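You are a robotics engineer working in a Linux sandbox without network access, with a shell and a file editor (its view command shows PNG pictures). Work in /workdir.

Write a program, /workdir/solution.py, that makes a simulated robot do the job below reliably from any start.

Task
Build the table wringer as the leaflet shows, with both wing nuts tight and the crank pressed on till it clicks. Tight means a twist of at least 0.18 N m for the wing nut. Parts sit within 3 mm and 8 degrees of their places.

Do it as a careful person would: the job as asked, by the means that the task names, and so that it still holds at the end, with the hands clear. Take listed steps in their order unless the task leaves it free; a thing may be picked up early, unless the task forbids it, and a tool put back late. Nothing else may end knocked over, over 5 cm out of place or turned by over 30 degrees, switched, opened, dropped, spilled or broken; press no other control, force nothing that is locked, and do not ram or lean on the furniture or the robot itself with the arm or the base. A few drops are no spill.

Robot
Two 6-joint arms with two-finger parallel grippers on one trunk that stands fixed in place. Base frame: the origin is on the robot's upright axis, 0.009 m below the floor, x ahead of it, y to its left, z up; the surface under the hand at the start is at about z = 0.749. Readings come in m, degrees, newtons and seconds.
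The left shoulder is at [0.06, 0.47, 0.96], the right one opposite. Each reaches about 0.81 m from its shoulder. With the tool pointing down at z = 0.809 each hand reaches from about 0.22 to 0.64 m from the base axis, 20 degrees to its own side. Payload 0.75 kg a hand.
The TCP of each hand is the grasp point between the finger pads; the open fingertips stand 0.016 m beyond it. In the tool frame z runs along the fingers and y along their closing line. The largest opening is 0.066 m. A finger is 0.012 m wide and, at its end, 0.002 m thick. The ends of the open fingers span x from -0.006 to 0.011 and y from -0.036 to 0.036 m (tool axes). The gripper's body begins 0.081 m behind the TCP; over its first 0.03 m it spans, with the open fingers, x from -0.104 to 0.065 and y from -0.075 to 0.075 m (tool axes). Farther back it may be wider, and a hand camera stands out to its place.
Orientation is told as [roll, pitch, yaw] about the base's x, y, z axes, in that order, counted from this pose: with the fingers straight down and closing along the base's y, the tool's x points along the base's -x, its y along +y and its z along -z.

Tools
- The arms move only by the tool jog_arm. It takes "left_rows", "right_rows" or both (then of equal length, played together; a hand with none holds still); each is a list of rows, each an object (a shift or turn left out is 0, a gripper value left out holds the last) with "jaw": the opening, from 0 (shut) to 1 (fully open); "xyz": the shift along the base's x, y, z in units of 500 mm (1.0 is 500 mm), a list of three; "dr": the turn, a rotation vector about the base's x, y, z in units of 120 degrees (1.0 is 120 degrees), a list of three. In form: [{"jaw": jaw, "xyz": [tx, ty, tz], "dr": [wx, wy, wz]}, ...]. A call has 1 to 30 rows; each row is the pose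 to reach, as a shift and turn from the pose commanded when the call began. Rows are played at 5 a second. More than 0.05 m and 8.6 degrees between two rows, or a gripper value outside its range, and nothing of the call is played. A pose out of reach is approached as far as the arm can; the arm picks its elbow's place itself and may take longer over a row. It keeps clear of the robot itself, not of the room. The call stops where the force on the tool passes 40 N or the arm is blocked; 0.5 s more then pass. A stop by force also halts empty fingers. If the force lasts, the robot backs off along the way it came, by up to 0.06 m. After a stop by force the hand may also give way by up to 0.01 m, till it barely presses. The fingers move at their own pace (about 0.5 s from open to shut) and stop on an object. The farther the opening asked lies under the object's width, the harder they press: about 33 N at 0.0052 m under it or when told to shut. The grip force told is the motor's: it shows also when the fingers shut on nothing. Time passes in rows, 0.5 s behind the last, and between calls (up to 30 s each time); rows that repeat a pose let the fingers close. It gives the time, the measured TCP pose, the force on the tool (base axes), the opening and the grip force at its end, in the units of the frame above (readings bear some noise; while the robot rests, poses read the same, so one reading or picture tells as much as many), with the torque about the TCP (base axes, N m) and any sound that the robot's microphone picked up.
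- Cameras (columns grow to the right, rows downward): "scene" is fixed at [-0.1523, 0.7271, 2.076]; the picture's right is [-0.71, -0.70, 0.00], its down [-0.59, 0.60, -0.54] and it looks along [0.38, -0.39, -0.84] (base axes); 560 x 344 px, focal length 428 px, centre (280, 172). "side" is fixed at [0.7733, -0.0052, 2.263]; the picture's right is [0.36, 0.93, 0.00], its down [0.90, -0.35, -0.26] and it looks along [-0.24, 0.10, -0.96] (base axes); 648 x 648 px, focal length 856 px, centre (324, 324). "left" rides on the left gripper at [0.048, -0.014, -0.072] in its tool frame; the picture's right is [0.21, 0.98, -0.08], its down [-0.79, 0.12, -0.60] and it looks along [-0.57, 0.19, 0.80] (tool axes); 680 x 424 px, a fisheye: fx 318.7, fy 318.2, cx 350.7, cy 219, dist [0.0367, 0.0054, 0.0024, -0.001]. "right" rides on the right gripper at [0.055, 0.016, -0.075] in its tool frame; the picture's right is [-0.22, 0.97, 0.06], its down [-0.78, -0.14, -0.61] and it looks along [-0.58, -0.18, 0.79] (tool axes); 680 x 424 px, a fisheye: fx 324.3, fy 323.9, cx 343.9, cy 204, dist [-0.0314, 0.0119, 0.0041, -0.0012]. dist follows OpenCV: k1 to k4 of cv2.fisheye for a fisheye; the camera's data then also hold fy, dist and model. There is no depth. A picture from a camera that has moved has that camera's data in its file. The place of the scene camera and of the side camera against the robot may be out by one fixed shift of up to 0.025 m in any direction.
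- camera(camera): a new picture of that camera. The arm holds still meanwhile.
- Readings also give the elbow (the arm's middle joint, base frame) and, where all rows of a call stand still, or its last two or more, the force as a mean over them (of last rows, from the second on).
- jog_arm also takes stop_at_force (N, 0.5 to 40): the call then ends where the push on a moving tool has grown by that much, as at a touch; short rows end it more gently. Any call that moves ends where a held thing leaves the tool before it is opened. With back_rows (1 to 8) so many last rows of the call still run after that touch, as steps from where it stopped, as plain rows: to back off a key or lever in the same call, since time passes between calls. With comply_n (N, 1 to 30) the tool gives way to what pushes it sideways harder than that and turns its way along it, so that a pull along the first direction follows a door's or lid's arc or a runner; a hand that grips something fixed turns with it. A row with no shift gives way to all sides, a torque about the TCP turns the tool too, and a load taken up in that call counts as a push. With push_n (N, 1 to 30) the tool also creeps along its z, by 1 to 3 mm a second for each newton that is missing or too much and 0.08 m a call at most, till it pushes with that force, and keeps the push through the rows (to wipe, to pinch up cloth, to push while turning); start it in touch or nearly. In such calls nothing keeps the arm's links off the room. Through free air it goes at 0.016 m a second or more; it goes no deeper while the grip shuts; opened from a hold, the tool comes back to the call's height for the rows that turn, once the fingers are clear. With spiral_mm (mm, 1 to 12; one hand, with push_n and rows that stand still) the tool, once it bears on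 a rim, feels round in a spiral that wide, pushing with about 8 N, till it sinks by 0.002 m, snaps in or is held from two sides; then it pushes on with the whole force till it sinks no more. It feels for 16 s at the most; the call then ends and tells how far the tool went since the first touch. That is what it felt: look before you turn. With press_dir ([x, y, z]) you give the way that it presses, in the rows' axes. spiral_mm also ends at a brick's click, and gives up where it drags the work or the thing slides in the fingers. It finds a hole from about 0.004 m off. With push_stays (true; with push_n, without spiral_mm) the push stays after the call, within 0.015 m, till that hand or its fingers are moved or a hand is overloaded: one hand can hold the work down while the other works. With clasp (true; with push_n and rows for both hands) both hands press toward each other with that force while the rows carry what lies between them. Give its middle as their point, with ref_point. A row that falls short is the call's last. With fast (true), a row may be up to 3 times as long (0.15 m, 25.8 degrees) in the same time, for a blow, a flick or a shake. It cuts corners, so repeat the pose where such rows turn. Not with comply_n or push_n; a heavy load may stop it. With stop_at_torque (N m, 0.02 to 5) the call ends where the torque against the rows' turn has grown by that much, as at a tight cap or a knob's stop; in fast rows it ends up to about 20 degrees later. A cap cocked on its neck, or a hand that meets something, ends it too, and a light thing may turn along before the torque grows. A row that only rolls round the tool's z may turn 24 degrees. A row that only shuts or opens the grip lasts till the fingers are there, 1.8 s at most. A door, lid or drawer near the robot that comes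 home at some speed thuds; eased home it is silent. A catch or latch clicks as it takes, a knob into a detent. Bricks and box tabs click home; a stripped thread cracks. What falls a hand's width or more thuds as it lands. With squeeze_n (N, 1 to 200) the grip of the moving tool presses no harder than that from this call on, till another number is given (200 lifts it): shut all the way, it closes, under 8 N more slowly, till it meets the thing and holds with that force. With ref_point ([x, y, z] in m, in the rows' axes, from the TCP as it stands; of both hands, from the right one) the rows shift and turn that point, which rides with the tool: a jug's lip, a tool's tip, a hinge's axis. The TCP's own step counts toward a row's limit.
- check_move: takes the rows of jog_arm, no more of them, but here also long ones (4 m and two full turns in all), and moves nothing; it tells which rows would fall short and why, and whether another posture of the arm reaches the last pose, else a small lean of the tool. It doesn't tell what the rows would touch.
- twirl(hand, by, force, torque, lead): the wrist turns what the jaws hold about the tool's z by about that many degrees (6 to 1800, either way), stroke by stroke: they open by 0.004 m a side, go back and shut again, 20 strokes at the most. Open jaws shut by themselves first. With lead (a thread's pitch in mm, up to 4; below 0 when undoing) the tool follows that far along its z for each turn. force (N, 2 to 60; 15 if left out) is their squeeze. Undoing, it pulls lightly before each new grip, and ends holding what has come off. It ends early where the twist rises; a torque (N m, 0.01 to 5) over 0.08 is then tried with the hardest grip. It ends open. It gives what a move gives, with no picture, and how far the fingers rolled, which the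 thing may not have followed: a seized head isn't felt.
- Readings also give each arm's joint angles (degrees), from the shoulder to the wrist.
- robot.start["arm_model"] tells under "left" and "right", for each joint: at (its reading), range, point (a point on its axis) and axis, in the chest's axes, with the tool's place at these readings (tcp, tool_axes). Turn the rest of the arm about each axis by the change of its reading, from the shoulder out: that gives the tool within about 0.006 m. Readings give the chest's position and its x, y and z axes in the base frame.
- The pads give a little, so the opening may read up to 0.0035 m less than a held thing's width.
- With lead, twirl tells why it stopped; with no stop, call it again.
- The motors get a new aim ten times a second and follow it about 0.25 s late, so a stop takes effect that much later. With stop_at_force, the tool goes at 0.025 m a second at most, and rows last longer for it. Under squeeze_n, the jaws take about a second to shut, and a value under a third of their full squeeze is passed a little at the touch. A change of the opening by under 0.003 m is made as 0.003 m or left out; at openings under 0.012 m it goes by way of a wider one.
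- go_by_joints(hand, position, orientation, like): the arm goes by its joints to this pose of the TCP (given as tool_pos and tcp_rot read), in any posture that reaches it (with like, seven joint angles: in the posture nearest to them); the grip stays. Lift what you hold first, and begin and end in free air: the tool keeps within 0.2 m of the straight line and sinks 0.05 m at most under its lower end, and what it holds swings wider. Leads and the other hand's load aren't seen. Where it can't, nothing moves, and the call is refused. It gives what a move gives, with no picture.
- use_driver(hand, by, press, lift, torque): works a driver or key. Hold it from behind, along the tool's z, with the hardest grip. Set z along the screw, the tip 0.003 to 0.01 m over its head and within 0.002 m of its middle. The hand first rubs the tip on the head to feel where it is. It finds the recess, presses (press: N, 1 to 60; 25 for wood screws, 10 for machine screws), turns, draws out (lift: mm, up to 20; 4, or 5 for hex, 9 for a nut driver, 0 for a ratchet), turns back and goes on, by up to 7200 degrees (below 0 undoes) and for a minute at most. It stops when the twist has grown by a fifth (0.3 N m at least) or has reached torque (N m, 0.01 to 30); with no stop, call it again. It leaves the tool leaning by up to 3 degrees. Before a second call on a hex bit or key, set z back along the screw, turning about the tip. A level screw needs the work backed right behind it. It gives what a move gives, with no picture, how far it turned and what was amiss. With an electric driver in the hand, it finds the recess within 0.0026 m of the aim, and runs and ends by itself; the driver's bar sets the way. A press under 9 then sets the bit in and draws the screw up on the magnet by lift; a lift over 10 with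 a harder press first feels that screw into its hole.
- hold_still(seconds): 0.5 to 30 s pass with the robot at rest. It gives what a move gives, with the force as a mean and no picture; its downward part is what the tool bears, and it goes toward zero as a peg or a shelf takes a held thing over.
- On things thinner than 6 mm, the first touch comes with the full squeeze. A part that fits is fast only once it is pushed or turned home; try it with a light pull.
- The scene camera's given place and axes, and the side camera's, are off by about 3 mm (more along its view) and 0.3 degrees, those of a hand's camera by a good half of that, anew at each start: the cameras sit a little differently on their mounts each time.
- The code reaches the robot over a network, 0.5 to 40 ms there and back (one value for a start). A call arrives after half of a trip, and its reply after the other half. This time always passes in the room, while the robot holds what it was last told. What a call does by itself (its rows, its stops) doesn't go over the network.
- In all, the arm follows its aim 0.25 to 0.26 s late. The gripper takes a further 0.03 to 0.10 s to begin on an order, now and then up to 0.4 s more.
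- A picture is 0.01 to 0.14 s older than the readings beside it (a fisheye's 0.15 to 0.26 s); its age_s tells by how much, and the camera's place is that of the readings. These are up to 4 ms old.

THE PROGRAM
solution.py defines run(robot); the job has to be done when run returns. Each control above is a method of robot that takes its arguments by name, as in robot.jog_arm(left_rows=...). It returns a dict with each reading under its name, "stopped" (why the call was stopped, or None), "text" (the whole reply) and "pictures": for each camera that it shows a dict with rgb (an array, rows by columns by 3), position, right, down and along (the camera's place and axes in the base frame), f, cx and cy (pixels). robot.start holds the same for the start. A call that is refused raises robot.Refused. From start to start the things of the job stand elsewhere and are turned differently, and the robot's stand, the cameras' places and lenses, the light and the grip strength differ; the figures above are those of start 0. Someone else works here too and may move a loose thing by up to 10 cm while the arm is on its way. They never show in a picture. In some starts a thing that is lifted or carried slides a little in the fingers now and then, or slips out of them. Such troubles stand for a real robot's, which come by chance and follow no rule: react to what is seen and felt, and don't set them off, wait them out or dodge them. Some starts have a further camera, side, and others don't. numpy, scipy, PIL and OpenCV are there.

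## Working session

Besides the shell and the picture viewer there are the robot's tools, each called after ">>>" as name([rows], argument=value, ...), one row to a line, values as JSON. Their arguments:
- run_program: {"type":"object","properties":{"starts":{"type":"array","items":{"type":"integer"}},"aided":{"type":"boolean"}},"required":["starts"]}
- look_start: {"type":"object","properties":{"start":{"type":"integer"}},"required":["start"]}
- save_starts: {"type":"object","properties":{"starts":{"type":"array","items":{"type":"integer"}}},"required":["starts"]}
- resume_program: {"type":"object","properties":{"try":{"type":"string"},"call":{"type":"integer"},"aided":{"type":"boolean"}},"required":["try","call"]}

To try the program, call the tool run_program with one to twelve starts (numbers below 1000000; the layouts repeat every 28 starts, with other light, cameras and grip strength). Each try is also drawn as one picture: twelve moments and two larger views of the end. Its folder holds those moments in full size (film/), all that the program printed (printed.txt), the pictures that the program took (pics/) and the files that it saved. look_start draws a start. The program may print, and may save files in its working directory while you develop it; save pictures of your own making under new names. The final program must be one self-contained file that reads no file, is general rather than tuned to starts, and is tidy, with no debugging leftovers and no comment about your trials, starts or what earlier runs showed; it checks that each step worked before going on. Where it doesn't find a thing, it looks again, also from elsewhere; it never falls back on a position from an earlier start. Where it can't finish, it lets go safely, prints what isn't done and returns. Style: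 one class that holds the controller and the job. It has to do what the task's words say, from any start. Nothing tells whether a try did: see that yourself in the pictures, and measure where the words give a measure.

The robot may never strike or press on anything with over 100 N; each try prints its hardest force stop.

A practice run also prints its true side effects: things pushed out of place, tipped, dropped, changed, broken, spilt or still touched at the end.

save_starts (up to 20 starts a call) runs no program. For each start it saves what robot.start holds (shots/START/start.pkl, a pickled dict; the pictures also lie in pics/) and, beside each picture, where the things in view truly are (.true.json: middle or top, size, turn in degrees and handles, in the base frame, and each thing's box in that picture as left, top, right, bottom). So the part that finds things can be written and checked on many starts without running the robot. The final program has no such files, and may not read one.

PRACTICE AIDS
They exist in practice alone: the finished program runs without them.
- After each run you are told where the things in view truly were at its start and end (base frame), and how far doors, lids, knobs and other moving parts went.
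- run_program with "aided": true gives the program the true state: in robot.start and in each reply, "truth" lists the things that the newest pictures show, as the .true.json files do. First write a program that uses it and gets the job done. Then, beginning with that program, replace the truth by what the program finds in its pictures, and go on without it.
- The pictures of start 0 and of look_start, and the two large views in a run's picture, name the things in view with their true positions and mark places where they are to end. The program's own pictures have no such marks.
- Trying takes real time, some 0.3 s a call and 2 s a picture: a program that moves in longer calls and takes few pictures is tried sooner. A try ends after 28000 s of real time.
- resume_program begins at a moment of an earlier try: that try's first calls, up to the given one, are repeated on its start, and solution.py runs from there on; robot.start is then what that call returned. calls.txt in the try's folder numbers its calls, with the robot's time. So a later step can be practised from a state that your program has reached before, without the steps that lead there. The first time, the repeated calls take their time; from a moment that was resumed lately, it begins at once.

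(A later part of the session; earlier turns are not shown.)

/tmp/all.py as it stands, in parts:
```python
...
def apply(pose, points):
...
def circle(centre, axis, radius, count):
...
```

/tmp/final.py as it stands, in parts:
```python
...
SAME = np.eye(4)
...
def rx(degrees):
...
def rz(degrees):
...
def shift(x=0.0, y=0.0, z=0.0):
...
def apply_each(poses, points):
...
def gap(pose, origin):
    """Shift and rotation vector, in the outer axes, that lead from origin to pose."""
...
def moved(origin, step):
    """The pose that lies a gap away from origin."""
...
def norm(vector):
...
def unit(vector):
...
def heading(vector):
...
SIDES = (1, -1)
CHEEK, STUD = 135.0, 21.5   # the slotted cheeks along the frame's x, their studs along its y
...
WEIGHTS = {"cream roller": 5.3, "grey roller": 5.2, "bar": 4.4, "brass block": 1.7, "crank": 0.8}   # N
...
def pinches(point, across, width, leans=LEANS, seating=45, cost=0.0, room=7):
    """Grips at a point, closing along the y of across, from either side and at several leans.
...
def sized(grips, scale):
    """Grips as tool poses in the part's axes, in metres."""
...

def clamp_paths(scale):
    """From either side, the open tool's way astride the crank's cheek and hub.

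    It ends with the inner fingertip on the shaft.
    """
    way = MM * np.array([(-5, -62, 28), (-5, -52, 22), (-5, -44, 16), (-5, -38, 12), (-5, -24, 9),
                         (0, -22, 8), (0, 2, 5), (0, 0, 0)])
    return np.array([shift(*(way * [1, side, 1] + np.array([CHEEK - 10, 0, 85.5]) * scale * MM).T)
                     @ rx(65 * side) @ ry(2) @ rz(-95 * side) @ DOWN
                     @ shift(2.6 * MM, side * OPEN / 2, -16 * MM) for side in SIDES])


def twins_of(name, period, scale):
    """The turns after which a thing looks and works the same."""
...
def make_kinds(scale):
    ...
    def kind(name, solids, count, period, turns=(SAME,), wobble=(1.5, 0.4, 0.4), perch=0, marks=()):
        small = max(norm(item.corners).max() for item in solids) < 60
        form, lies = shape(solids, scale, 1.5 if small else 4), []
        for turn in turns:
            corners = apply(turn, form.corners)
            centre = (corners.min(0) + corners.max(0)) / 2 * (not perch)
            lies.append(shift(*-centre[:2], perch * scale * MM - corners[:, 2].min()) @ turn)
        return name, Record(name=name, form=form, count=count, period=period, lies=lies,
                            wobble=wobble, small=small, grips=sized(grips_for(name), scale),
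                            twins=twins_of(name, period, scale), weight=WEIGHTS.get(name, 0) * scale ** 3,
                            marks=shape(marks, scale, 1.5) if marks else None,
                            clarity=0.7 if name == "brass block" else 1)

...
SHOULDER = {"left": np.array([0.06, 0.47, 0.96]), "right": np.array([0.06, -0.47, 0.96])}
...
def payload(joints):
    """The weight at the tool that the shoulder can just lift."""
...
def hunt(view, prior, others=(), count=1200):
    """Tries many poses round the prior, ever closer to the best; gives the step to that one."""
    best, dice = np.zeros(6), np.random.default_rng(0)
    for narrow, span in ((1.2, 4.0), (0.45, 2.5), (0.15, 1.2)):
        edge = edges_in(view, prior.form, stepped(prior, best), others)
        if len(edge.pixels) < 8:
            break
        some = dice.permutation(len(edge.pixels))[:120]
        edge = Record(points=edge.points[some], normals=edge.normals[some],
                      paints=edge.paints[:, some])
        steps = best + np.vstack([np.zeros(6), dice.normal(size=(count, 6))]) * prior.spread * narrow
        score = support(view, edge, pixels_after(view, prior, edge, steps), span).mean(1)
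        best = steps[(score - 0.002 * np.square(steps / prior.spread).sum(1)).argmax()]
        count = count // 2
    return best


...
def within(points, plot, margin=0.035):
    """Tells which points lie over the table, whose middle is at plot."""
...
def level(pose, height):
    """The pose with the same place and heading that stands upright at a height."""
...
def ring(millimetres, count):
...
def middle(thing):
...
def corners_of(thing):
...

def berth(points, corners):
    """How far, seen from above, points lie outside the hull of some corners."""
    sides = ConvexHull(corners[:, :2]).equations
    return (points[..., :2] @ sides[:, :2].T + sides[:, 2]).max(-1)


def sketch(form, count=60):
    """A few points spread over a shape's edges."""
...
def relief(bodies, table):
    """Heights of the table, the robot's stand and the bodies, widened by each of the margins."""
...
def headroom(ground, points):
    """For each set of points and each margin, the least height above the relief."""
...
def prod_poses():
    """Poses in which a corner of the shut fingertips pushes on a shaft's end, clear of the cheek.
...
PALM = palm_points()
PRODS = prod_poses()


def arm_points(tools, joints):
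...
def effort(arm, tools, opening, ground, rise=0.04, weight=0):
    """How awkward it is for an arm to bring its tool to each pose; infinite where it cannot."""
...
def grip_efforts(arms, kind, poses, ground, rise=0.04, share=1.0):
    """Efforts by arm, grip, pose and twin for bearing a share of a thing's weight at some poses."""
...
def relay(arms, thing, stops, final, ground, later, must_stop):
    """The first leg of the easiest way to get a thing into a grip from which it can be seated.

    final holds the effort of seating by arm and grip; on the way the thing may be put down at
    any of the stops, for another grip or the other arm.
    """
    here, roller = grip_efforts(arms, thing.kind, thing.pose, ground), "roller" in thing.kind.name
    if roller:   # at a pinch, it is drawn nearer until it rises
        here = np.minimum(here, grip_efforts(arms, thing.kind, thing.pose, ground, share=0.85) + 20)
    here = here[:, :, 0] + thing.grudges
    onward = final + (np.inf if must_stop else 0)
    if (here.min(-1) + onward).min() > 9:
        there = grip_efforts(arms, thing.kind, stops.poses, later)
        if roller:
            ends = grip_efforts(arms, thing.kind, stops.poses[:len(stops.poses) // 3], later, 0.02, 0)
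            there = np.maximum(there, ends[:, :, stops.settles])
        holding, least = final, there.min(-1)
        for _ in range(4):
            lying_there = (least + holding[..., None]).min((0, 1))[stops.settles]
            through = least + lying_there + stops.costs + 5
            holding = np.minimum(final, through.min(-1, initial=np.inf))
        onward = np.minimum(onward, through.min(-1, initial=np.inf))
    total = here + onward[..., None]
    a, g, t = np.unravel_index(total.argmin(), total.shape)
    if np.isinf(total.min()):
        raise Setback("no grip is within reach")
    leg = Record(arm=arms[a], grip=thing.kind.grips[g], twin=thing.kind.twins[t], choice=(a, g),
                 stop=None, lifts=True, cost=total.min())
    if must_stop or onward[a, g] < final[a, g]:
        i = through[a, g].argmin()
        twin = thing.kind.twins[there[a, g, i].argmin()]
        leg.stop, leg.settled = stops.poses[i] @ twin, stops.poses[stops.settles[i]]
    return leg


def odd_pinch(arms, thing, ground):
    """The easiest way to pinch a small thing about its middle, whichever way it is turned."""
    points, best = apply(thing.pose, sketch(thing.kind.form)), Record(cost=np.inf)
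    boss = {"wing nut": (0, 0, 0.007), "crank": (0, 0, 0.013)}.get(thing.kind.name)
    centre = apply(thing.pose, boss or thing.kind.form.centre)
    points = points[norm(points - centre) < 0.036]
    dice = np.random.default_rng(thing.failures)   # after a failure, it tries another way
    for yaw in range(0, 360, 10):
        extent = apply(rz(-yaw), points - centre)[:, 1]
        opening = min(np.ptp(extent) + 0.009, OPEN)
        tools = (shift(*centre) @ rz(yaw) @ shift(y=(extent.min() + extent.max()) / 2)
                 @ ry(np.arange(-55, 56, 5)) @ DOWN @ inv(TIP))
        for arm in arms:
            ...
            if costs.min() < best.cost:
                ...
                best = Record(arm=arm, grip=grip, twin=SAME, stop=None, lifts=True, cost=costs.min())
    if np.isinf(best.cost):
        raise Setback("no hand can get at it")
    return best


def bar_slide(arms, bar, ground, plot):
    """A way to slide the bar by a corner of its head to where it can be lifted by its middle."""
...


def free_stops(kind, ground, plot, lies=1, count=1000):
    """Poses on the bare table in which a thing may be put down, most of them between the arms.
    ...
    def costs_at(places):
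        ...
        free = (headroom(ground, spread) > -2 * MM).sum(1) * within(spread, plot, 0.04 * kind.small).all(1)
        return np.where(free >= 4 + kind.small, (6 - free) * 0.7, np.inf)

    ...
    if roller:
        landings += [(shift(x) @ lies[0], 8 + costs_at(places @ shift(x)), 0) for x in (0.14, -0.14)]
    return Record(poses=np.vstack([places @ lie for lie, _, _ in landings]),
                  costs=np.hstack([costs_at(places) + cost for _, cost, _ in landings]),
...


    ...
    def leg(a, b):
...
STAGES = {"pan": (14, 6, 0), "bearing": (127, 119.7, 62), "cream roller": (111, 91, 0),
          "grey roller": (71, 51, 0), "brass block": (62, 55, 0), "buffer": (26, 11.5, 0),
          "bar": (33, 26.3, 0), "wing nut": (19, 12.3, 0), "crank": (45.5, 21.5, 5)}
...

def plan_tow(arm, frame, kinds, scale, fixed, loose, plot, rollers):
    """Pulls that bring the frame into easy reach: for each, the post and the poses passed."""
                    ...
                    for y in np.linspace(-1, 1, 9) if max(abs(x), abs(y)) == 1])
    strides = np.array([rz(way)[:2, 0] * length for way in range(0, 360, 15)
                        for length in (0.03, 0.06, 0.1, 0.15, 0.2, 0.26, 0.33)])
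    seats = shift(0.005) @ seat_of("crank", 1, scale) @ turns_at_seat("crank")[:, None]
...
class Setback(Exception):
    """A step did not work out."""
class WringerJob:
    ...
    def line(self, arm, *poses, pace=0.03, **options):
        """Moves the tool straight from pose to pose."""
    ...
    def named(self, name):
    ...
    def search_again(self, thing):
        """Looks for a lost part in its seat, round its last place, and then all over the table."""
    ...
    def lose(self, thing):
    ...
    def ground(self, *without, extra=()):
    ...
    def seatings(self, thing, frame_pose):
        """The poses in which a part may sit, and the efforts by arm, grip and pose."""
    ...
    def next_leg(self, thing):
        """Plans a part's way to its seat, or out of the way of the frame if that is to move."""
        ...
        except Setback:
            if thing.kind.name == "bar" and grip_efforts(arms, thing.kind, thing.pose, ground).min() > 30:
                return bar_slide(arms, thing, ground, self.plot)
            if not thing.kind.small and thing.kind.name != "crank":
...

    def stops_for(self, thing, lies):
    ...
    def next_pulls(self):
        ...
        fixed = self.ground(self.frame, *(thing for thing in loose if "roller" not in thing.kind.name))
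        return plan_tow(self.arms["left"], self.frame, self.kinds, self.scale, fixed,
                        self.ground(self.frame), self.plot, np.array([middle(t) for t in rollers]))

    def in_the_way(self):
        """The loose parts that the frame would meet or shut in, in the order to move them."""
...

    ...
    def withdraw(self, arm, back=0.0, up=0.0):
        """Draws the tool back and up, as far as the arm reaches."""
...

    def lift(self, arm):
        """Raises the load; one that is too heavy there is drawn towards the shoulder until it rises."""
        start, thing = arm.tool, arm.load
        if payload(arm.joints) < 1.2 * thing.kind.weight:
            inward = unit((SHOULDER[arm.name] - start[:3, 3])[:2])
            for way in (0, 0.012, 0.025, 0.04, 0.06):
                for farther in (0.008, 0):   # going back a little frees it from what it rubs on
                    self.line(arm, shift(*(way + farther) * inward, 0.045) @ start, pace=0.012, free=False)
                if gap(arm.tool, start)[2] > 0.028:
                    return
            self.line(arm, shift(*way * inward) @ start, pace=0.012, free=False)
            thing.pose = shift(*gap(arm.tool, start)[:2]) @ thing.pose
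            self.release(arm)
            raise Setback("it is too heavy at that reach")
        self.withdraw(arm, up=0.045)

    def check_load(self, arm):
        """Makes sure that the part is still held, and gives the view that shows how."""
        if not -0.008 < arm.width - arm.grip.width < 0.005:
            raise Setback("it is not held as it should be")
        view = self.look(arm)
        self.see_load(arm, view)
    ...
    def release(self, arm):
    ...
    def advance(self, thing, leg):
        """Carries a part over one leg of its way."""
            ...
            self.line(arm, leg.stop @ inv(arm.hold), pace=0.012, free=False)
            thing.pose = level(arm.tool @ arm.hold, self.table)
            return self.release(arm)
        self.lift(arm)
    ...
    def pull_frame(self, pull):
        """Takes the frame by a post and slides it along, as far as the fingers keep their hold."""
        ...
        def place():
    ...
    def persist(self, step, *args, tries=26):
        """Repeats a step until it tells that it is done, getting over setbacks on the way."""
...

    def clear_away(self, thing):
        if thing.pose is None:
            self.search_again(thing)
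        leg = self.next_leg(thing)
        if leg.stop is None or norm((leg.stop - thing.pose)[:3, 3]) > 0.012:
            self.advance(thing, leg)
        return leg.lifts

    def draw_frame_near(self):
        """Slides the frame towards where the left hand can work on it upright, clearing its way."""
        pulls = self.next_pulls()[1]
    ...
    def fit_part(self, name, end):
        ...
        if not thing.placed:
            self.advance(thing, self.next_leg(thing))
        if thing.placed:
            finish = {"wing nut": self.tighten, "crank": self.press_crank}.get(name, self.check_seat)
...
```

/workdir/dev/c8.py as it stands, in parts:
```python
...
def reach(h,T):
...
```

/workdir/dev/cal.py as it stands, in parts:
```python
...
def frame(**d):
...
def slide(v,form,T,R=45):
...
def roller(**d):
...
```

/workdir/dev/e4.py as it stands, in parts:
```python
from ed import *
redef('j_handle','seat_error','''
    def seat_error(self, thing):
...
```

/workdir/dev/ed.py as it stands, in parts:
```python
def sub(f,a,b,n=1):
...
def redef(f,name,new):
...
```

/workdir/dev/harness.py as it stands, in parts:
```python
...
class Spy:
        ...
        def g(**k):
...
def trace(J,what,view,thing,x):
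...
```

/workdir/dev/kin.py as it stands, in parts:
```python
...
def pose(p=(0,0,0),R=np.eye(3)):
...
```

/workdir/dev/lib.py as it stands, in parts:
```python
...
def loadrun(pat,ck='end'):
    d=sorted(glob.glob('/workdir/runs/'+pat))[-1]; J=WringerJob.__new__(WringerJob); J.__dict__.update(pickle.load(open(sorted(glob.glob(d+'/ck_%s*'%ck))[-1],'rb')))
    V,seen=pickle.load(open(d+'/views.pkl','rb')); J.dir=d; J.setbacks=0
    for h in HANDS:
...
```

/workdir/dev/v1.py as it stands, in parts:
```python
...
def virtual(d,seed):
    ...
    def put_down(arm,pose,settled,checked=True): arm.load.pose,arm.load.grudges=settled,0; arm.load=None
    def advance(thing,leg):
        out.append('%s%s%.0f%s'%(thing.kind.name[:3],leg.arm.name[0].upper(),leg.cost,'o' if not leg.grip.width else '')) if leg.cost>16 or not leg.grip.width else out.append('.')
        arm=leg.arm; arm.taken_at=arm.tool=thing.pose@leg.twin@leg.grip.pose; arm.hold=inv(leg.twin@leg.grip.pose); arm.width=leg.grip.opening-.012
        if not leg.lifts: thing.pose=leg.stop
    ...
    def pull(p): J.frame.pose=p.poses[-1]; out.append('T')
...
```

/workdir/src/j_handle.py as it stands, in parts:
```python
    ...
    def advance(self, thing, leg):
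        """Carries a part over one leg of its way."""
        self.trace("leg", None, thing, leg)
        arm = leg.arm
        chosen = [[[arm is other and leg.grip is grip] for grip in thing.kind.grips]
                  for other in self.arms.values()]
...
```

View /tmp/t.jpg

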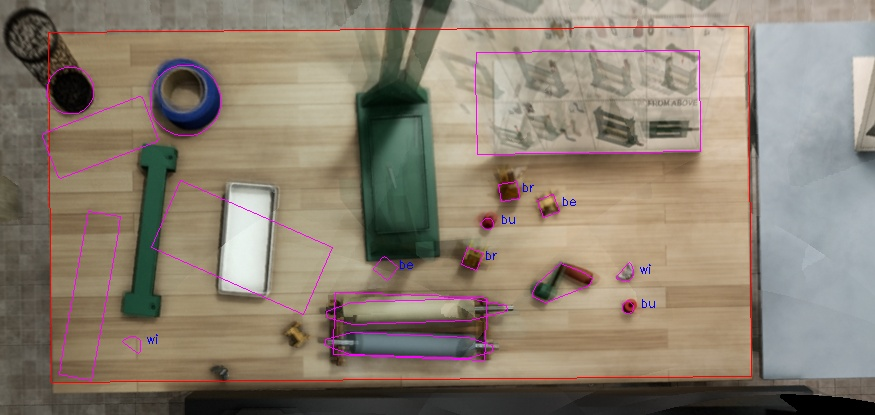

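```bash
cd /workdir/dev; cat ed.py; python - <<'E'
from ed import *
sub('c_parts','''def clamp_paths(scale):''','''def lugs_for(name):
    """Further grips that do not lift a large part, but serve to slide it."""
    if name == "bar":
        return [grip for x in SIDES for y in SIDES for grip in pinches((x * CHEEK, y * 26, 7.5), rz(90), 40)]
    if name == "pan":
        walls = [*((x, 43.8, 0) for x in range(-80, 81, 40)), (98.8, 30, -90), (98.8, -30, -90)]
        return [grip for x, y, yaw in walls for slant in (0, 20, 35)
                for grip in pinches((x, y, 12), rz(yaw) @ rx(-slant), 2.5, cost=slant / 8)]
    return [grip for x in (-85, 0, 85) for grip in pinches((x, 0, -6), SAME, 40)] if "roller" in name else []


def clamp_paths(scale):''')
sub('c_parts','''                            twins=twins_of(name, period, scale), weight=WEIGHTS.get(name, 0) * scale ** 3,
''','''                            lugs=sized(lugs_for(name), scale), twins=twins_of(name, period, scale),
                            weight=WEIGHTS.get(name, 0) * scale ** 3,
''')
redef('f_plan','bar_slide','''def slide(arms, thing, ground, plot):
    """A way to slide a large part by one of its lugs to where it can be lifted by its middle."""
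    kind, legs = thing.kind, []
    steps = [np.append(rz(way)[:3, 0] * length, [0, 0, turn]) for way in range(0, 360, 30)
             for length in (0.05, 0.1, 0.15) for turn in (0, 0.5, -0.5)]
    paths = np.array([[moved(thing.pose, t * step) for t in (0.2, 0.4, 0.6, 0.8, 1)] for step in steps])
    points = apply_each(paths, sketch(kind.form)) * [1, 1, 0] + [0, 0, ground.table]
    free = (headroom(ground, points)[..., 1] > -0.005).all(1) & within(points[:, -1], plot, -0.01).all(1)
    stops = paths[free, -1]
    remote = np.min([norm(stops[:, :2, 3] - place[:2]) for place in SHOULDER.values()], 0)
    onward = (np.minimum(grip_efforts(arms, kind, stops, ground).min((0, 1, 3)), 100 * remote)
              + 5 * norm((stops - thing.pose)[:, :3, 3]) + 2 * norm((stops - thing.pose)[:, :3, 0]))
    dice, lugs = np.random.default_rng(thing.failures), np.array([lug.pose for lug in kind.lugs])
    for arm, twin in ((arm, twin) for arm in arms for twin in kind.twins):
        here = effort(arm, thing.pose @ twin @ lugs, kind.lugs[0].opening, ground, 0.01)
        here += [lug.cost + dice.uniform(0, min(thing.failures // 2, 3)) for lug in kind.lugs]
        for lug, cost in ((kind.lugs[i], here[i]) for i in np.argsort(here)[:12]):
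            costs = cost + onward + effort(arm, stops @ twin @ lug.pose, lug.opening, ground, 0.01)
            legs += [Record(arm=arm, grip=lug, twin=twin, stop=stop @ twin, lifts=False, cost=cost)
                     for stop, cost in zip(stops, costs) if np.isfinite(cost)]
    if not legs:
        raise Setback("no hand can get at it")
    return min(legs, key=lambda leg: leg.cost)
''')
sub('i_plan','''            if thing.kind.name == "bar" and grip_efforts(arms, thing.kind, thing.pose, ground).min() > 30:
                return bar_slide(arms, thing, ground, self.plot)''','''            if thing.kind.lugs and grip_efforts(arms, thing.kind, thing.pose, ground).min() > 30 * clearing:
                return slide(arms, thing, ground, self.plot)''')
sub('j_handle','''            thing.pose = level(arm.tool @ arm.hold, self.table)
''','''            thing.pose = level(arm.tool @ arm.hold, thing.pose[2, 3])
''')
# longer slides, reach margin
sub('f_plan','for x in (0.14, -0.14)]','''
                     for x in (0.13, -0.13, 0.18, -0.18)]''')
sub('f_plan','stops.poses[:len(stops.poses) // 3]','stops.poses[:len(stops.poses) // 5]')
sub('f_plan','''8 + costs_at(places @ shift(x)), 0) 
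''','''8 + costs_at(places @ shift(x)), 0)
''')
sub('f_plan','share=0.85) + 20)','share=0.85) + 30)')
sub('f_plan','''        return np.where(free >= 4 + kind.small, (6 - free) * 0.7, np.inf)''','''        return np.where(free >= 4 + kind.small, (6 - free) * 0.7 + 20 * np.maximum(reach(places) - 0.56, 0), np.inf)''')
sub('f_plan','''    remote = np.min([norm(stops[:, :2, 3] - place[:2]) for place in SHOULDER.values()], 0)
''','')
sub('f_plan','100 * remote)','100 * reach(stops))')
sub('f_plan','''def berth(points, corners):''','''def reach(poses):
    """How far, seen from above, poses lie from the nearer shoulder."""
    return np.min([norm(poses[..., :2, 3] - place[:2]) for place in SHOULDER.values()], 0)


def berth(points, corners):''')
sub('f_plan','''        return np.where(free >= 4 + kind.small, (6 - free) * 0.7 + 20 * np.maximum(reach(places) - 0.56, 0), np.inf)''','''        costs = (6 - free) * 0.7 + 20 * np.maximum(reach(places) - 0.56, 0)
        return np.where(free >= 4 + kind.small, costs, np.inf)''')
sub('f_tow','''def plan_tow(''','''def lane(arm, roller, table):
    """Places to keep free for a roller: if it is too heavy where it lies, it is slid past its rest."""
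    ways = [(0, 0), *((0.08, y) for y in np.arange(0, 0.3, 0.02))]
    poses = shift(*np.transpose(ways)) @ roller.pose
    first = (grip_efforts([arm], roller.kind, poses, relief([], table)).min((0, 1, 3)) < 12).argmax()
    return [poses[0, :3, 3], poses[first, :3, 3] + [0, 0.11 * bool(first), 0]]


def plan_tow(''')
sub('i_plan','''        return plan_tow(self.arms["left"], self.frame, self.kinds, self.scale, fixed,
                        self.ground(self.frame), self.plot, np.array([middle(t) for t in rollers]))''','''        lanes = np.vstack([lane(self.arms["left"], roller, self.table) for roller in rollers])
        return plan_tow(self.arms["left"], self.frame, self.kinds, self.scale, fixed,
                        self.ground(self.frame), self.plot, lanes)''')
redef('j_handle','lift','''    def lift(self, arm):
        """Raises the load; one that is too heavy there is drawn towards the shoulder until it rises."""
        start, thing, rest = arm.tool, arm.load, self.named("rest")[0]
        if payload(arm.joints) > 1.2 * thing.kind.weight:
            return self.withdraw(arm, up=0.045)
        inward = unit((SHOULDER[arm.name] - start[:3, 3])[:2])
        for way in (0, 0.012, 0.025, 0.035, 0.045):
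            for farther in (0.008, -0.003):   # going back a little frees it from what it rubs on
                self.line(arm, shift(*(way + farther) * inward, 0.045) @ start, pace=0.012, free=False)
            self.trace("lift %.1f/%.1f" % (payload(arm.joints), thing.kind.weight), None, thing, gap(arm.tool, start))
            if gap(arm.tool, start)[2] > 0.026:
                break
        drawn, cradle = shift(*gap(arm.tool, start)[:2]), corners_of(rest)
        along = [other for other in self.things if other.pose is not None and berth(middle(other), cradle) < 0]
        for other in along if berth(middle(thing), cradle) < 0 else [thing]:
            other.pose = drawn @ other.pose
        if gap(arm.tool, start)[2] < 0.02:
            self.line(arm, drawn @ start, pace=0.012, free=False)
            self.release(arm)
            raise Setback("it is too heavy at that reach")
''')
E
python final.py /tmp/f.py; cat > q41.py <<'E'
from lib import *
J,V,seen=loadrun('072_start227','end'); J.swept=[]
c=J.named('pan')[0]
for f in (0,4,5,6):
    c.failures=f; t0=time.time(); leg=J.next_leg(c); T=c.pose@leg.twin@leg.grip.pose
    print(leg.arm.name,leg.cost,T[:3,3],T[:3,2],leg.stop[:3,3],heading(leg.stop[:3,0]),time.time()-t0)
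E
python q41.py; sed -i "s/if leg.cost>16 or not leg.grip.width else/if leg.cost>(5 if 'roller' in thing.kind.name else 16) or not leg.grip.width else/" v1.py; (python v1.py 0 212 150 148 195 > o0.txt & python v1.py 0 156 155 170 136 > o1.txt; wait; cat o0.txt o1.txt)
```

```text
def sub(f,a,b,n=1):
    f='/workdir/'+(f if '/' in f else 'src/'+f+'.py'); s=open(f).read(); assert s.count(a)>=1,(f,a); open(f,'w').write(s.replace(a,b) if n==0 else s.replace(a,b,n))
def redef(f,name,new):
    import re
    f='/workdir/'+(f if '/' in f else 'src/'+f+'.py'); s=open(f).read()
    m=re.search(r'^( *)def %s\(.*?(?=\n+\1(?:def |class |# ---|[A-Za-z])|\Z)'%name,s,re.S|re.M); assert m,name
    open(f,'w').write(s[:m.start()]+new.strip('\n')+(s[m.end():] or '\n'))
shadows roller_solids reach
shadows nearest_edges reach
shadows fit reach
shadows resemblance slide
shadows scan reach
shadows scan slide
shadows feel_for_shaft reach
2974 lines
2350         along = [other for other in self.things if other.pose is not None and berth(middle(other), cradle) < 0]
no doc: __init__
212  .!no grip is within reach T T .....creL65 ..........winL16 .....craR26 craL19 54s
150  ...T T T ....creR18 ................... 55s
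148 missing 0s
195  ....T .T .....creL16 ............... 44s
156  .barL45 panL28 T barL60 barL45 barL60 barL45 T barL24 ......creL62 .............craR22 . 58s
155  ...T .T ....creR7 .greR5 ............... 48s
170  ....T .T ....creR7 .greL7 ..........winR2o .... 47s
136  ..T T ..................craR26 craL20 27sTraceback (most recent call last):
  File "/tmp/all.py", line 2264, in next_leg
    return relay(arms, thing, self.stops_for(thing, 4 if tipped else 1),
                 np.minimum(final, 20) if clearing else final, ground,
                 self.ground(thing, extra=[(self.frame.kind.form, goal)]), clearing)
  File "/tmp/all.py", line 1362, in relay
    raise Setback("no grip is within reach")
lib.Setback: no grip is within reach

During handling of the above exception, another exception occurred:

Traceback (most recent call last):
  File "/workdir/dev/q41.py", line 5, in <module>
    c.failures=f; t0=time.time(); leg=J.next_leg(c); T=c.pose@leg.twin@leg.grip.pose
                                      ~~~~~~~~~~^^^
  File "/tmp/all.py", line 2269, in next_leg
    return slide(arms, thing, ground, self.plot)
  File "/tmp/all.py", line 1415, in slide
    raise Setback("no hand can get at it")
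lib.Setback: no hand can get at it
```

```bash
cd /workdir/dev; python - <<'E'
from ed import *
sub('f_plan','def reach(poses)','def arms_length(poses)')
sub('f_plan','reach(places)','arms_length(places)')
sub('f_plan','reach(stops)','arms_length(stops)')
sub('f_plan','def slide(','def slide_leg(')
sub('i_plan','return slide(','return slide_leg(')
sub('f_plan','''    free = (headroom(ground, points)[..., 1] > -0.005).all(1) & within(points[:, -1], plot, -0.01).all(1)
''','''    free = (headroom(ground, points)[:, 1:, 0] > -0.005).all(1) & within(points[:, -1], plot, -0.01).all(1)
''')
sub('j_handle','''        along = [other for other in self.things if other.pose is not None and berth(middle(other), cradle) < 0]
''','''        along = [t for t in self.things if t.pose is not None and berth(middle(t), cradle) < 0]
''')
sub('dev/v1.py',"        arm=leg.arm; arm.taken_at","        if os.environ.get('SHOW','x') in thing.kind.name and not out.count(''*1+'S'): out.append('S'); cv2.imwrite('/tmp/s%s.png'%d.split('start')[1].split('/')[0],plan(J))\n        arm=leg.arm; arm.taken_at")
open('lib.py','a').write('''
def plan(J,st=.003):
    im=np.full((int(.83/st),int(1.75/st),3),230,np.uint8); px=lambda p:(round((1.0-p[1])/st),round((.95-p[0])/st))
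    cv2.polylines(im,[np.array([px(apply(J.plot,[a*.35,b*.7,0])) for a,b in((1,1),(1,-1),(-1,-1),(-1,1))])],True,(0,0,255),1)
    for s in SHOULDER.values(): cv2.circle(im,px(s),int(.55/st),(0,160,0),1)
    for t in J.things:
        if t.pose is not None:
            cv2.polylines(im,[cv2.convexHull(np.array([px(p) for p in corners_of(t)]))],True,(255,0,255),1)
            cv2.putText(im,t.kind.name[:2],px(middle(t)),0,.4,(255,0,0),1)
    return im
''')
E
python q41.py; (SHOW=cream python v1.py 0 212  > o0.txt & SHOW=cream python v1.py 0 156 > o1.txt; wait; cat o0.txt o1.txt); python -c "
import cv2,numpy as np
cv2.imwrite('/tmp/t.png',np.vstack([cv2.imread('/tmp/s%d.png'%s) for s in (212,156)]))"
```

```text
212  .!no grip is within reach T T .....creL65 S ..........winL16 .....craR26 craL19 53s
156  .barL45 panL28 T barL60 barL45 barL60 barL45 T barL24 ......creL62 S .............craR22 . 56sTraceback (most recent call last):
  File "/tmp/all.py", line 2264, in next_leg
    return relay(arms, thing, self.stops_for(thing, 4 if tipped else 1),
                 np.minimum(final, 20) if clearing else final, ground,
                 self.ground(thing, extra=[(self.frame.kind.form, goal)]), clearing)
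  File "/tmp/all.py", line 1362, in relay
    raise Setback("no grip is within reach")
lib.Setback: no grip is within reach

During handling of the above exception, another exception occurred:

Traceback (most recent call last):
  File "/workdir/dev/q41.py", line 5, in <module>
    c.failures=f; t0=time.time(); leg=J.next_leg(c); T=c.pose@leg.twin@leg.grip.pose
                                      ~~~~~~~~~~^^^
  File "/tmp/all.py", line 2269, in next_leg
    return slide_leg(arms, thing, ground, self.plot)
  File "/tmp/all.py", line 1415, in slide_leg
    raise Setback("no hand can get at it")
lib.Setback: no hand can get at it
```

View /tmp/t.png

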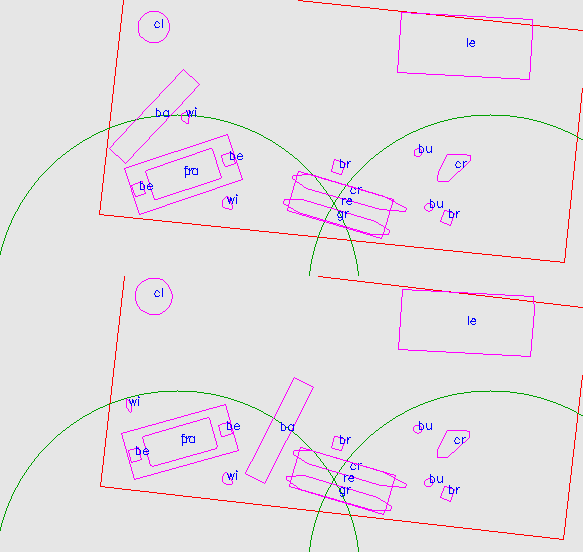

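```bash
cd /workdir/dev; grep -n "swept" ../src/*.py; cat >> q41.py <<'E'
E
cat > q42.py <<'E'
from lib import *
J,V,seen=loadrun('072_start227','end'); J.swept=[]
c=J.named('pan')[0]; g=J.ground(c); kind=c.kind; arm=J.arms['left']
lugs=np.array([l.pose for l in kind.lugs])
for t in kind.twins: print(np.sort(effort(arm,c.pose@t@lugs,kind.lugs[0].opening,g,.01))[:10])
steps = [np.append(rz(way)[:3, 0] * length, [0, 0, turn]) for way in range(0, 360, 30) for length in (0.05, 0.1, 0.15) for turn in (0, 0.5, -0.5)]
paths = np.array([[moved(c.pose, t * step) for t in (0.2, 0.4, 0.6, 0.8, 1)] for step in steps])
points = apply_each(paths, sketch(kind.form)) * [1, 1, 0] + [0, 0, g.table]
print((headroom(g, points)[:, 1:, 0] > -0.005).all(1).reshape(12,9)*1, within(points[:, -1], J.plot, -0.01).all(1).reshape(12,9)*1)
E
python q42.py; grep -n -A6 "^def within" ../src/*.py;  grep -n -A6 "^def moved" ../src/*.py
```

```text
../src/g_move.py:49:        self.sightings, self.things, self.swept = [], [], []
../src/h_look.py:288:        if outside < 0 and not self.swept and thing.kind.name != "wing nut":
../src/i_plan.py:29:        arms, ground, clearing = list(self.arms.values()), self.ground(thing), len(self.swept) > 0
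../src/i_plan.py:30:        goal = self.swept[-1] if clearing else self.frame.pose
../src/i_plan.py:52:        ahead = self.ground(thing, extra=[(self.frame.kind.form, pose) for pose in self.swept[::-2]])
../src/i_plan.py:66:        rims, found = apply_each(np.array([self.frame.pose, *self.swept]), outer), []
../src/i_plan.py:75:                later = self.ground(thing, self.frame, extra=[(self.frame.kind.form, self.swept[-1])])
../src/l_job.py:31:        self.swept = [self.frame.pose, *(pose for pull in pulls for pose in pull.poses)]
../src/l_job.py:35:        self.swept = []
[0.82 0.85 0.99 1.03 1.27 1.35 1.4  1.45 1.86 1.9 ]
[inf inf inf inf inf inf inf inf inf inf]
[[0 0 0 0 0 0 0 0 0]
 [0 0 0 0 0 0 0 0 0]
 [0 0 0 0 0 0 0 0 0]
 [0 0 0 0 0 0 0 0 0]
 [1 0 1 1 0 1 1 0 1]
 [1 1 1 1 1 1 0 1 0]
 [1 0 1 0 0 1 0 0 0]
 [0 0 0 0 0 0 0 0 0]
 [0 0 0 0 0 0 0 0 0]
 [0 0 0 0 0 0 0 0 0]
 [0 0 0 0 0 0 0 0 0]
 [0 0 0 0 0 0 0 0 0]] [[0 1 0 0 1 0 0 0 0]
 [0 0 0 0 0 0 0 0 0]
 [0 0 0 0 0 0 0 0 0]
 [0 0 0 0 0 0 0 0 0]
 [0 0 0 0 0 0 0 0 0]
 [0 0 0 0 0 0 0 0 0]
 [0 1 0 0 1 0 0 1 0]
 [1 1 1 1 1 1 1 1 1]
 [1 1 1 1 1 1 1 1 1]
 [1 1 1 1 1 1 1 1 1]
 [1 1 1 1 1 1 1 1 1]
 [1 1 1 1 1 1 1 0 1]]
../src/f_find.py:89:def within(points, plot, margin=0.035):
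../src/f_find.py-90-    """Tells which points lie over the table, whose middle is at plot."""
../src/f_find.py-91-    return (np.abs(apply(inv(plot), points)[..., :2]) < TABLE_SIZE / 2 - margin).all(-1)
../src/f_find.py-92-
../src/f_find.py-93-
../src/f_find.py-94-def tint_within(views, plot):
../src/f_find.py-95-    """The middling colour of the table in a camera's views."""
../src/a_geom.py:86:def moved(origin, step):
../src/a_geom.py-87-    """The pose that lies a gap away from origin."""
../src/a_geom.py-88-    out = spin(step[3:]) @ origin
../src/a_geom.py-89-    out[:3, 3] = origin[:3, 3] + step[:3]
../src/a_geom.py-90-    return out
../src/a_geom.py-91-
../src/a_geom.py-92-
```

```bash
cd /workdir/dev; python - <<'E'
from ed import *
sub('f_plan','''for way in range(0, 360, 30)
             for length in (0.05, 0.1, 0.15) for turn in (0, 0.5, -0.5)]''','''for way in range(0, 360, 15)
             for length in (0.03, 0.06, 0.1, 0.15) for turn in (0, 0.5, -0.5)]''')
sub('f_plan','within(points[:, -1], plot, -0.01).all(1)','within(points[:, -1], plot, -0.02).all(1)')
sub('f_plan','''              + 5 * norm((stops - thing.pose)[:, :3, 3]) + 2 * norm((stops - thing.pose)[:, :3, 0]))''','''              + norm((stops - thing.pose)[:, :3] * [2, 0, 0, 5]).sum(1)
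              + 5 * ~within(points[free, -1], plot, 0).all(1))''')
sub('f_plan','''            legs += [Record(arm=arm, grip=lug, twin=twin, stop=stop @ twin, lifts=False, cost=cost)
                     for stop, cost in zip(stops, costs) if np.isfinite(cost)]''','''            legs += [Record(arm=arm, grip=lug, twin=twin, stop=stop @ twin, settled=stop, lifts=False,
                            cost=cost) for stop, cost in zip(stops, costs) if np.isfinite(cost)]''')
sub('g_move','self.sightings, self.things, self.swept = [], [], []','self.sightings, self.things, self.swept, self.reserved = [], [], [], []')
redef('i_plan','next_leg','''    def next_leg(self, thing, *ignoring):
        """Plans a part's way to its seat, or else out of the way while there is a way to be cleared."""
        arms, ground, clearing = list(self.arms.values()), self.ground(thing, *ignoring), len(self.swept) > 0
        goal = self.swept[-1] if clearing else self.frame.pose
        final = self.seatings(thing, goal)[1].min(-1)
        if np.isinf(final.min()) and not clearing:
            raise Setback("no hand can reach its seat")
        thing.pose = shift(z=max(0, self.table - corners_of(thing)[:, 2].min())) @ thing.pose
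        tipped = thing.pose[2, :3] @ thing.kind.lies[0][2, :3] < 0.7
        leg = relay(arms, thing, self.stops_for(thing, 4 if tipped else 1, *ignoring),
                    np.minimum(final, 20) if clearing else final, ground,
                    self.ground(thing, *ignoring, extra=[(self.frame.kind.form, goal)]), clearing)
        if np.isfinite(leg.cost):
            return leg
        if not thing.kind.lugs:
            return odd_pinch(arms, thing, ground)
        if clearing and grip_efforts(arms, thing.kind, thing.pose, ground).min() < 30:
            return leg
        return slide_leg(arms, thing, ground, self.plot)
''')
redef('i_plan','stops_for','''    def stops_for(self, thing, lies, *ignoring):
        return free_stops(thing.kind, self.ground(thing, *ignoring, extra=self.reserved), self.plot, lies)

    def loose(self):
        """The parts that may be moved out of the way, in the order to move them."""
        parts = [thing for thing in self.things if thing.kind.name in STAGES and thing.pose is not None
                 and not thing.placed and "roller" not in thing.kind.name]
        return sorted(parts, key=lambda thing: (not thing.kind.small, -thing.kind.form.radius))
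''')
redef('i_plan','in_the_way','''    def in_the_way(self, swept):
        """The loose parts that the frame would meet or shut in on its way through some poses."""
        rims, found = apply_each(np.array(swept), self.frame.kind.form.corners[:8]), []
        for thing in self.loose():
            points = apply(thing.pose, sketch(thing.kind.form))
            gaps = [berth(points, rim).min() for rim in rims]
            if min(gaps) < min(0.01, gaps[0] - 0.003) or gaps[-1] < min(0.03, gaps[0] - 0.003):
                found.append(thing)
            elif gaps[-1] < min(0.2, gaps[0]) or not thing.kind.small:
                later = self.ground(thing, self.frame, extra=[(self.frame.kind.form, swept[-1])])
                if grip_efforts(self.arms.values(), thing.kind, thing.pose, later).min() > 7:
                    found.append(thing)
        return found
''')
sub('f_plan','''    if np.isinf(total.min()):
        raise Setback("no grip is within reach")
''','''    if np.isinf(total.min()):
        return NO_WAY
''')
sub('f_plan','''    points, best = apply(thing.pose, sketch(thing.kind.form)), Record(cost=np.inf)''','''    points, best = apply(thing.pose, sketch(thing.kind.form)), NO_WAY''')
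sub('f_plan','''    if np.isinf(best.cost):
        raise Setback("no hand can get at it")
    return best''','    return best')
sub('f_plan','''    if not legs:
        raise Setback("no hand can get at it")
''','')
sub('f_plan','kind, legs = thing.kind, []','kind, legs = thing.kind, [NO_WAY]')
sub('f_plan','PRODS = prod_poses()\n','PRODS = prod_poses()\nNO_WAY = Record(cost=np.inf, stop=None)\n')
sub('j_handle','''        self.trace("leg", None, thing, leg)
        arm = leg.arm
''','''        if leg is NO_WAY:
            if thing.kind.small or not self.swept:   # it may lie otherwise than was thought
                self.lose(thing)
            raise Setback("no hand can get at it")
        self.trace("leg", None, thing, leg)
        arm = leg.arm
''')
redef('l_job','draw_frame_near','''    def clear_all(self, things, swept, reserved):
        """Moves parts off some reserved bodies as far as it can; the frame is to pass the swept poses."""
        self.swept, self.reserved = swept, reserved
        for thing in things:
            with suppress(Setback):
                self.persist(self.clear_away, thing, tries=4)
        self.swept, self.reserved = [], []

    def make_way(self, thing, cost):
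        """Clears away the loose parts that make a part's next leg that costly; tells whether there are any."""
        others = [other for other in self.loose() if other is not thing]
        leg, form = self.next_leg(thing, *others), thing.kind.form
        stops = [] if leg.stop is None else [leg.stop, leg.settled]
        areas = [(corners_of(thing), 0.05), *((apply(stop, form.corners), 0.025) for stop in stops)]
        others = [other for other in others if leg.cost < cost - 20 and any(
            berth(apply(other.pose, sketch(other.kind.form)), area).min() < room for area, room in areas)]
        self.clear_all(others, [self.frame.pose], [(form, shift(*aside) @ pose) for aside in ring(25, 6)
                                                   for pose in (thing.pose, *stops)])
        return len(others) > 0

    def draw_frame_near(self):
        """Slides the frame towards where the left hand can work on it upright, clearing its way."""
        pulls = self.next_pulls()[1]
        swept = [self.frame.pose, *(pose for pull in pulls for pose in pull.poses)]
        self.clear_all(self.in_the_way(swept), swept, [(self.frame.kind.form, pose) for pose in swept[::-2]])
        if pulls:
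            self.pull_frame(pulls[0])
            self.trace("pulled", None, self.frame, gap(self.frame.pose, pulls[0].poses[-1]))
        return not pulls
''')
sub('l_job','''            self.advance(thing, self.next_leg(thing))
''','''            leg = self.next_leg(thing)
            if leg.cost > 40 and thing.failures % 3 == 1 and self.make_way(thing, leg.cost):
                leg = self.next_leg(thing)
            self.advance(thing, leg)
''')
sub('dev/v1.py','J.swept=[]','J.swept=[]; J.reserved=[]')
sub('dev/v1.py',"    def advance(thing,leg):\n","    def advance(thing,leg):\n        if leg is NO_WAY: raise Setback('noway '+thing.kind.name)\n")
sub('dev/lib.py','J.setbacks=0','J.setbacks=0; J.reserved=[]')
E
python final.py /tmp/f.py; python q41.py; (SHOW=cream python v1.py 0 212  > o0.txt & SHOW=cream python v1.py 0 156 > o1.txt; wait; cat o0.txt o1.txt); python -c "
import cv2,numpy as np
cv2.imwrite('/tmp/t.png',np.vstack([cv2.imread('/tmp/s%d.png'%s) for s in (212,156)]))"; grep -n "RESUME" -A14 harness.py | head -50
```

```text
2994 lines
2918         """Clears away the loose parts that make a part's next leg that costly; tells whether there are any."""
no doc: __init__
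left 8.286088422807204 [0.63 0.78 0.77] [ 0.32  0.12 -0.94] [0.62 0.78 0.75] 82.45294273244855 1.77409029006958
left 9.655750986038287 [0.64 0.74 0.77] [ 0.32  0.12 -0.94] [0.62 0.78 0.75] 82.45294273244855 1.721552848815918
left 8.727358636164052 [0.63 0.78 0.77] [ 0.32  0.12 -0.94] [0.62 0.78 0.75] 82.45294273244855 1.7112712860107422
left 9.179597621133894 [0.63 0.78 0.77] [ 0.32  0.12 -0.94] [0.62 0.78 0.75] 82.45294273244855 1.6288981437683105
212  .!noway pan T T ......bufR18 creR33 S creL16 ..........winL16 .....craR26 craL19 71s
156  .barL45 panL28 T .!noway bar T .......creR28 S .............craR22 . 66s
66:    if 'RESUME' in globals():
67-        J=WringerJob.__new__(WringerJob); J.robot=SPY; r=robot.start if 'left_tool_pos' in robot.start else SPY.hold_still(seconds=0.5)
68:        C=[(f,pickle.load(open(f,'rb'))) for f in RESUME]
69-        f,c=min(C,key=lambda c:sum(norm(c[1]['arms'][h].joints-postures(h,read_tool(r,h))) for h in HANDS)); J.frame_astray=False; J.setbacks=0; J.__dict__.update(c); J.note(r); SPY.n+=int(f[:-4].split('_')[-1]); log('resumed',f)
70-        if hasattr(J,'kinds'):
71-            J.kinds=make_kinds(J.scale)
72-            for t in J.things:
73-                if t.kind.name in STAGES or t is J.frame: t.kind=J.kinds[t.kind.name]; t.grudges=0
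74-        if 'fixup' in globals(): fixup(J)
75-    else: J=WringerJob(SPY)
76-    try: main(J)
77-    except Exception: traceback.print_exc(file=sys.stdout)
78-    finally:
79-        checkpoint(J,'end'); pickle.dump((VIEWS,SPY.seen),open('views.pkl','wb')); sys.stdout.flush()
```

```bash
cd /workdir/dev; python - <<'E'
from ed import *
sub('l_job','"""Clears away the loose parts that make a part\'s next leg that costly; tells whether there are any."""','"""Clears away the loose parts that make a part\'s next leg so costly; tells if there are any."""')
sub('dev/harness.py','J.setbacks=0; J.__dict__','J.setbacks=0; J.reserved=[]; J.__dict__')
E
cat > q43.py <<'E'
from lib import *
ims=[]
for s in sys.argv[1:]:
    d=sorted(glob.glob('/workdir/runs/*_start%s/ck_plac*'%s))[-1]
    J,V,seen=loadrun(d.split('/')[-2],'plac'); J.swept=[]
    c,pulls=J.next_pulls(); im=plan(J); st=.003; px=lambda p:(round((1.0-p[1])/st),round((.95-p[0])/st))
    for n,p in enumerate(pulls):
        for T in p.poses[1::2]: cv2.polylines(im,[cv2.convexHull(np.array([px(q) for q in apply(T,J.frame.kind.form.corners)]))],True,[(0,0,0),(0,120,255),(200,200,0),(0,0,255)][n],1)
    print(c,[lane(J.arms['left'],t,J.table) for t in J.things if 'roller' in t.kind.name])
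    ims.append(im)
cv2.imwrite('/tmp/t.png',np.vstack(ims))
E
python q43.py 212 156
```

```text
18.061778778474533 [[array([ 0.3 , -0.01,  0.77]), array([ 0.3 , -0.01,  0.77])], [array([ 0.37, -0.03,  0.77]), array([0.45, 0.18, 0.77])]]
18.215117458741357 [[array([ 0.3 , -0.01,  0.77]), array([ 0.3 , -0.01,  0.77])], [array([ 0.38, -0.04,  0.77]), array([0.46, 0.17, 0.77])]]
```

View /tmp/t.png

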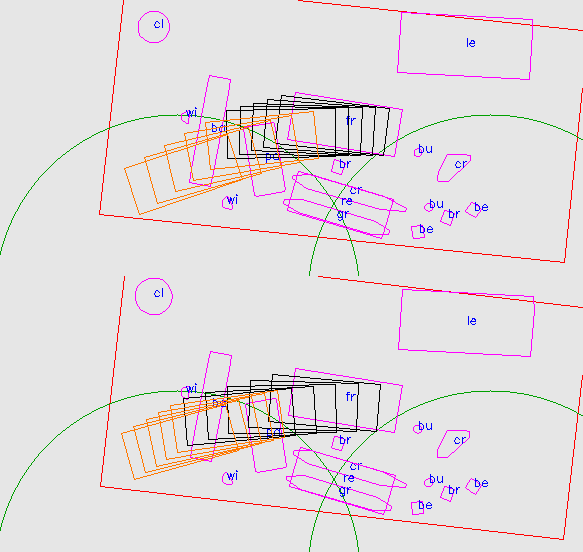

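```bash
cd /workdir/dev; python - <<'E'
from ed import *
redef('i_plan','in_the_way','''    def in_the_way(self, swept, for_good):
        """The loose parts that the frame would meet in some poses, or shut in if it ends there for good."""
        rims, found = apply_each(np.array(swept), self.frame.kind.form.corners[:8]), []
        for thing in self.loose():
            points = apply(thing.pose, sketch(thing.kind.form))
            gaps = [berth(points, rim).min() for rim in rims]
            if min(gaps) < min(0.01, gaps[0] - 0.003) or for_good and gaps[-1] < min(0.03, gaps[0] - 0.003):
                found.append(thing)
            elif for_good and (gaps[-1] < min(0.2, gaps[0]) or not thing.kind.small):
                later = self.ground(thing, self.frame, extra=[(self.frame.kind.form, swept[-1])])
                if grip_efforts(self.arms.values(), thing.kind, thing.pose, later).min() > 7:
                    found.append(thing)
        return found
''')
redef('l_job','draw_frame_near','''    def draw_frame_near(self):
        """Slides the frame towards where the left hand can work on it upright, clearing its way."""
        pulls = self.next_pulls()[1]
        path = [self.frame.pose, *(pose for pull in pulls for pose in pull.poses)]
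        for swept in (path, path[:11], path[:5]):   # where room is short, the way is cleared bit by bit
            self.clear_all(self.in_the_way(swept, swept is path), swept,
                           [(self.frame.kind.form, pose) for pose in swept[::-2]])
            if not self.in_the_way(swept, False):
                break
        if pulls:
            self.pull_frame(Record(end=pulls[0].end, poses=swept[1:11]))
            self.trace("pulled", None, self.frame, gap(self.frame.pose, swept[1:11][-1]))
        return not pulls
''')
redef('l_job','clear_away','''    def clear_away(self, thing):
        """Takes a part one leg on out of the way; tells whether no more can be done for that."""
        if thing.pose is None:
            self.search_again(thing)
        leg = self.next_leg(thing)
        if leg is NO_WAY or leg.stop is not None and norm((leg.stop - thing.pose)[:3, 3]) < 0.012:
            return True
        self.advance(thing, leg)
        return leg.lifts
''')
sub('j_handle','''        if leg is NO_WAY:
            if thing.kind.small or not self.swept:   # it may lie otherwise than was thought
                self.lose(thing)
            raise Setback("no hand can get at it")
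''','')
sub('l_job','''            self.advance(thing, leg)
        if thing.placed:''','''            if leg is NO_WAY:
                self.lose(thing)   # it may lie otherwise than was thought
                raise Setback("no hand can get at it")
            self.advance(thing, leg)
        if thing.placed:''')
E
python final.py /tmp/f.py;  (python v1.py 0 212 140 141 170 227 172 173 146 203 177 150 > o0.txt & python v1.py 0 156 207 208 209 210 213 130 215 216 217 190 > o1.txt; wait; cat o0.txt o1.txt)
```

```text
2999 lines
no doc: __init__
212  ..T panL46 T ......bufR18 creR33 creL16 ..........winL16 .....craR26 craL19 69s
140  ...T T .................... 43s
141  ..barL24 .T T .................... 37s
170  ....T .T ....creR7 .greL7 ..........winR2o .... 45s
227  ..T T .............winL2o ....... 50s
172 missing 0s
173  winL17 ..T ................... 30s
146  ...T .........braR39 .........craR18 . 34s
203  ..T .......braL18 ........winL22 ....... 39s
177  ...T T ...................craR23 craL18 45s
150  ...T T T ....creR18 ................... 45s
156  .barL45 panL28 T .T .......creR28 .............craR22 . 59s
207  winL1o ..T T ....................craR19 . 44s
208 missing 0s
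209  .....T T ...............craL25 craL19 43s
210  ...T .................... 32s
213  ...T .........braL25 ........winR3o ..... 43s
130  winL2o .T ............winL1o ......craR16 37s
215  ...T ...................craR24 craL18 35s
216  .....T T ....................craR19 . 41s
217  ..T T ...................... 42s
190  ..T T ................... 37s
```

```bash
cd /workdir/dev; ./rs 1 0 072_start227/end; tail -2 ../runs/072_start227/calls.txt | cut -c1-200
```

```text
runs/072_start227/ck_end_309.pkl
308 489.2 s jog_arm
309 493.0 s jog_arm
```

>>> resume_program(try="072_start227", call=309, aided=true)

```text
start 227: the program ran to its end; ended at 612 s after 79 calls; force stops 1, the hardest at 66 N; side effects: none; picture: runs/073_start227/film.png
truly, at the start (base frame, m): green wringer frame middle [0.597, 0.199, 0.856], turned -176.0 degrees; white drip pan middle [0.471, 0.496, 0.755], turned -5.0 degrees; wooden bearing block middle [0.538, -0.102, 0.756], turned 109.0 degrees; wooden bearing block middle [0.282, 0.401, 0.756], turned 38.0 degrees; brass pressure block middle [0.568, -0.025, 0.77], turned -171.0 degrees; brass pressure block middle [0.433, 0.052, 0.77], turned -112.0 degrees; red rubber buffer middle [0.332, -0.26, 0.756], turned 152.0 degrees; red rubber buffer middle [0.504, 0.019, 0.756], turned -168.0 degrees; cream drive roller middle [0.328, 0.163, 0.773], turned -178.0 degrees; grey top roller middle [0.26, 0.179, 0.773], turned -2.0 degrees; green top bar middle [0.489, 0.691, 0.753], turned 173.0 degrees; wing nut middle [0.209, 0.553, 0.753], turned 139.0 degrees; wing nut middle [0.4, -0.257, 0.753], turned 48.0 degrees; green wringer crank middle [0.377, -0.129, 0.759], turned -25.0 degrees; wooden roller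 rest middle [0.287, 0.175, 0.76], turned -88.0 degrees
truly, at the end (base frame, m): green wringer frame middle [0.459, 0.512, 0.856], turned 66.0 degrees; white drip pan middle [0.457, 0.511, 0.764], turned 66.0 degrees; wooden bearing block middle [0.538, -0.102, 0.756], turned 109.0 degrees; wooden bearing block middle [0.413, 0.22, 0.756], turned 139.0 degrees; brass pressure block middle [0.568, -0.025, 0.77], turned -171.0 degrees; brass pressure block middle [0.433, 0.052, 0.77], turned -112.0 degrees; red rubber buffer middle [0.332, -0.26, 0.756], turned 152.0 degrees; red rubber buffer middle [0.504, 0.019, 0.756], turned -168.0 degrees; cream drive roller middle [0.328, 0.163, 0.773], turned -178.0 degrees; grey top roller middle [0.26, 0.179, 0.773], turned -2.0 degrees; green top bar middle [0.364, 0.815, 0.753], turned -11.0 degrees; wing nut middle [0.267, 0.725, 0.753], turned 138.0 degrees; wing nut middle [0.4, -0.257, 0.753], turned 48.0 degrees; green wringer crank middle [0.377, -0.129, 0.759], turned -25.0 degrees
```

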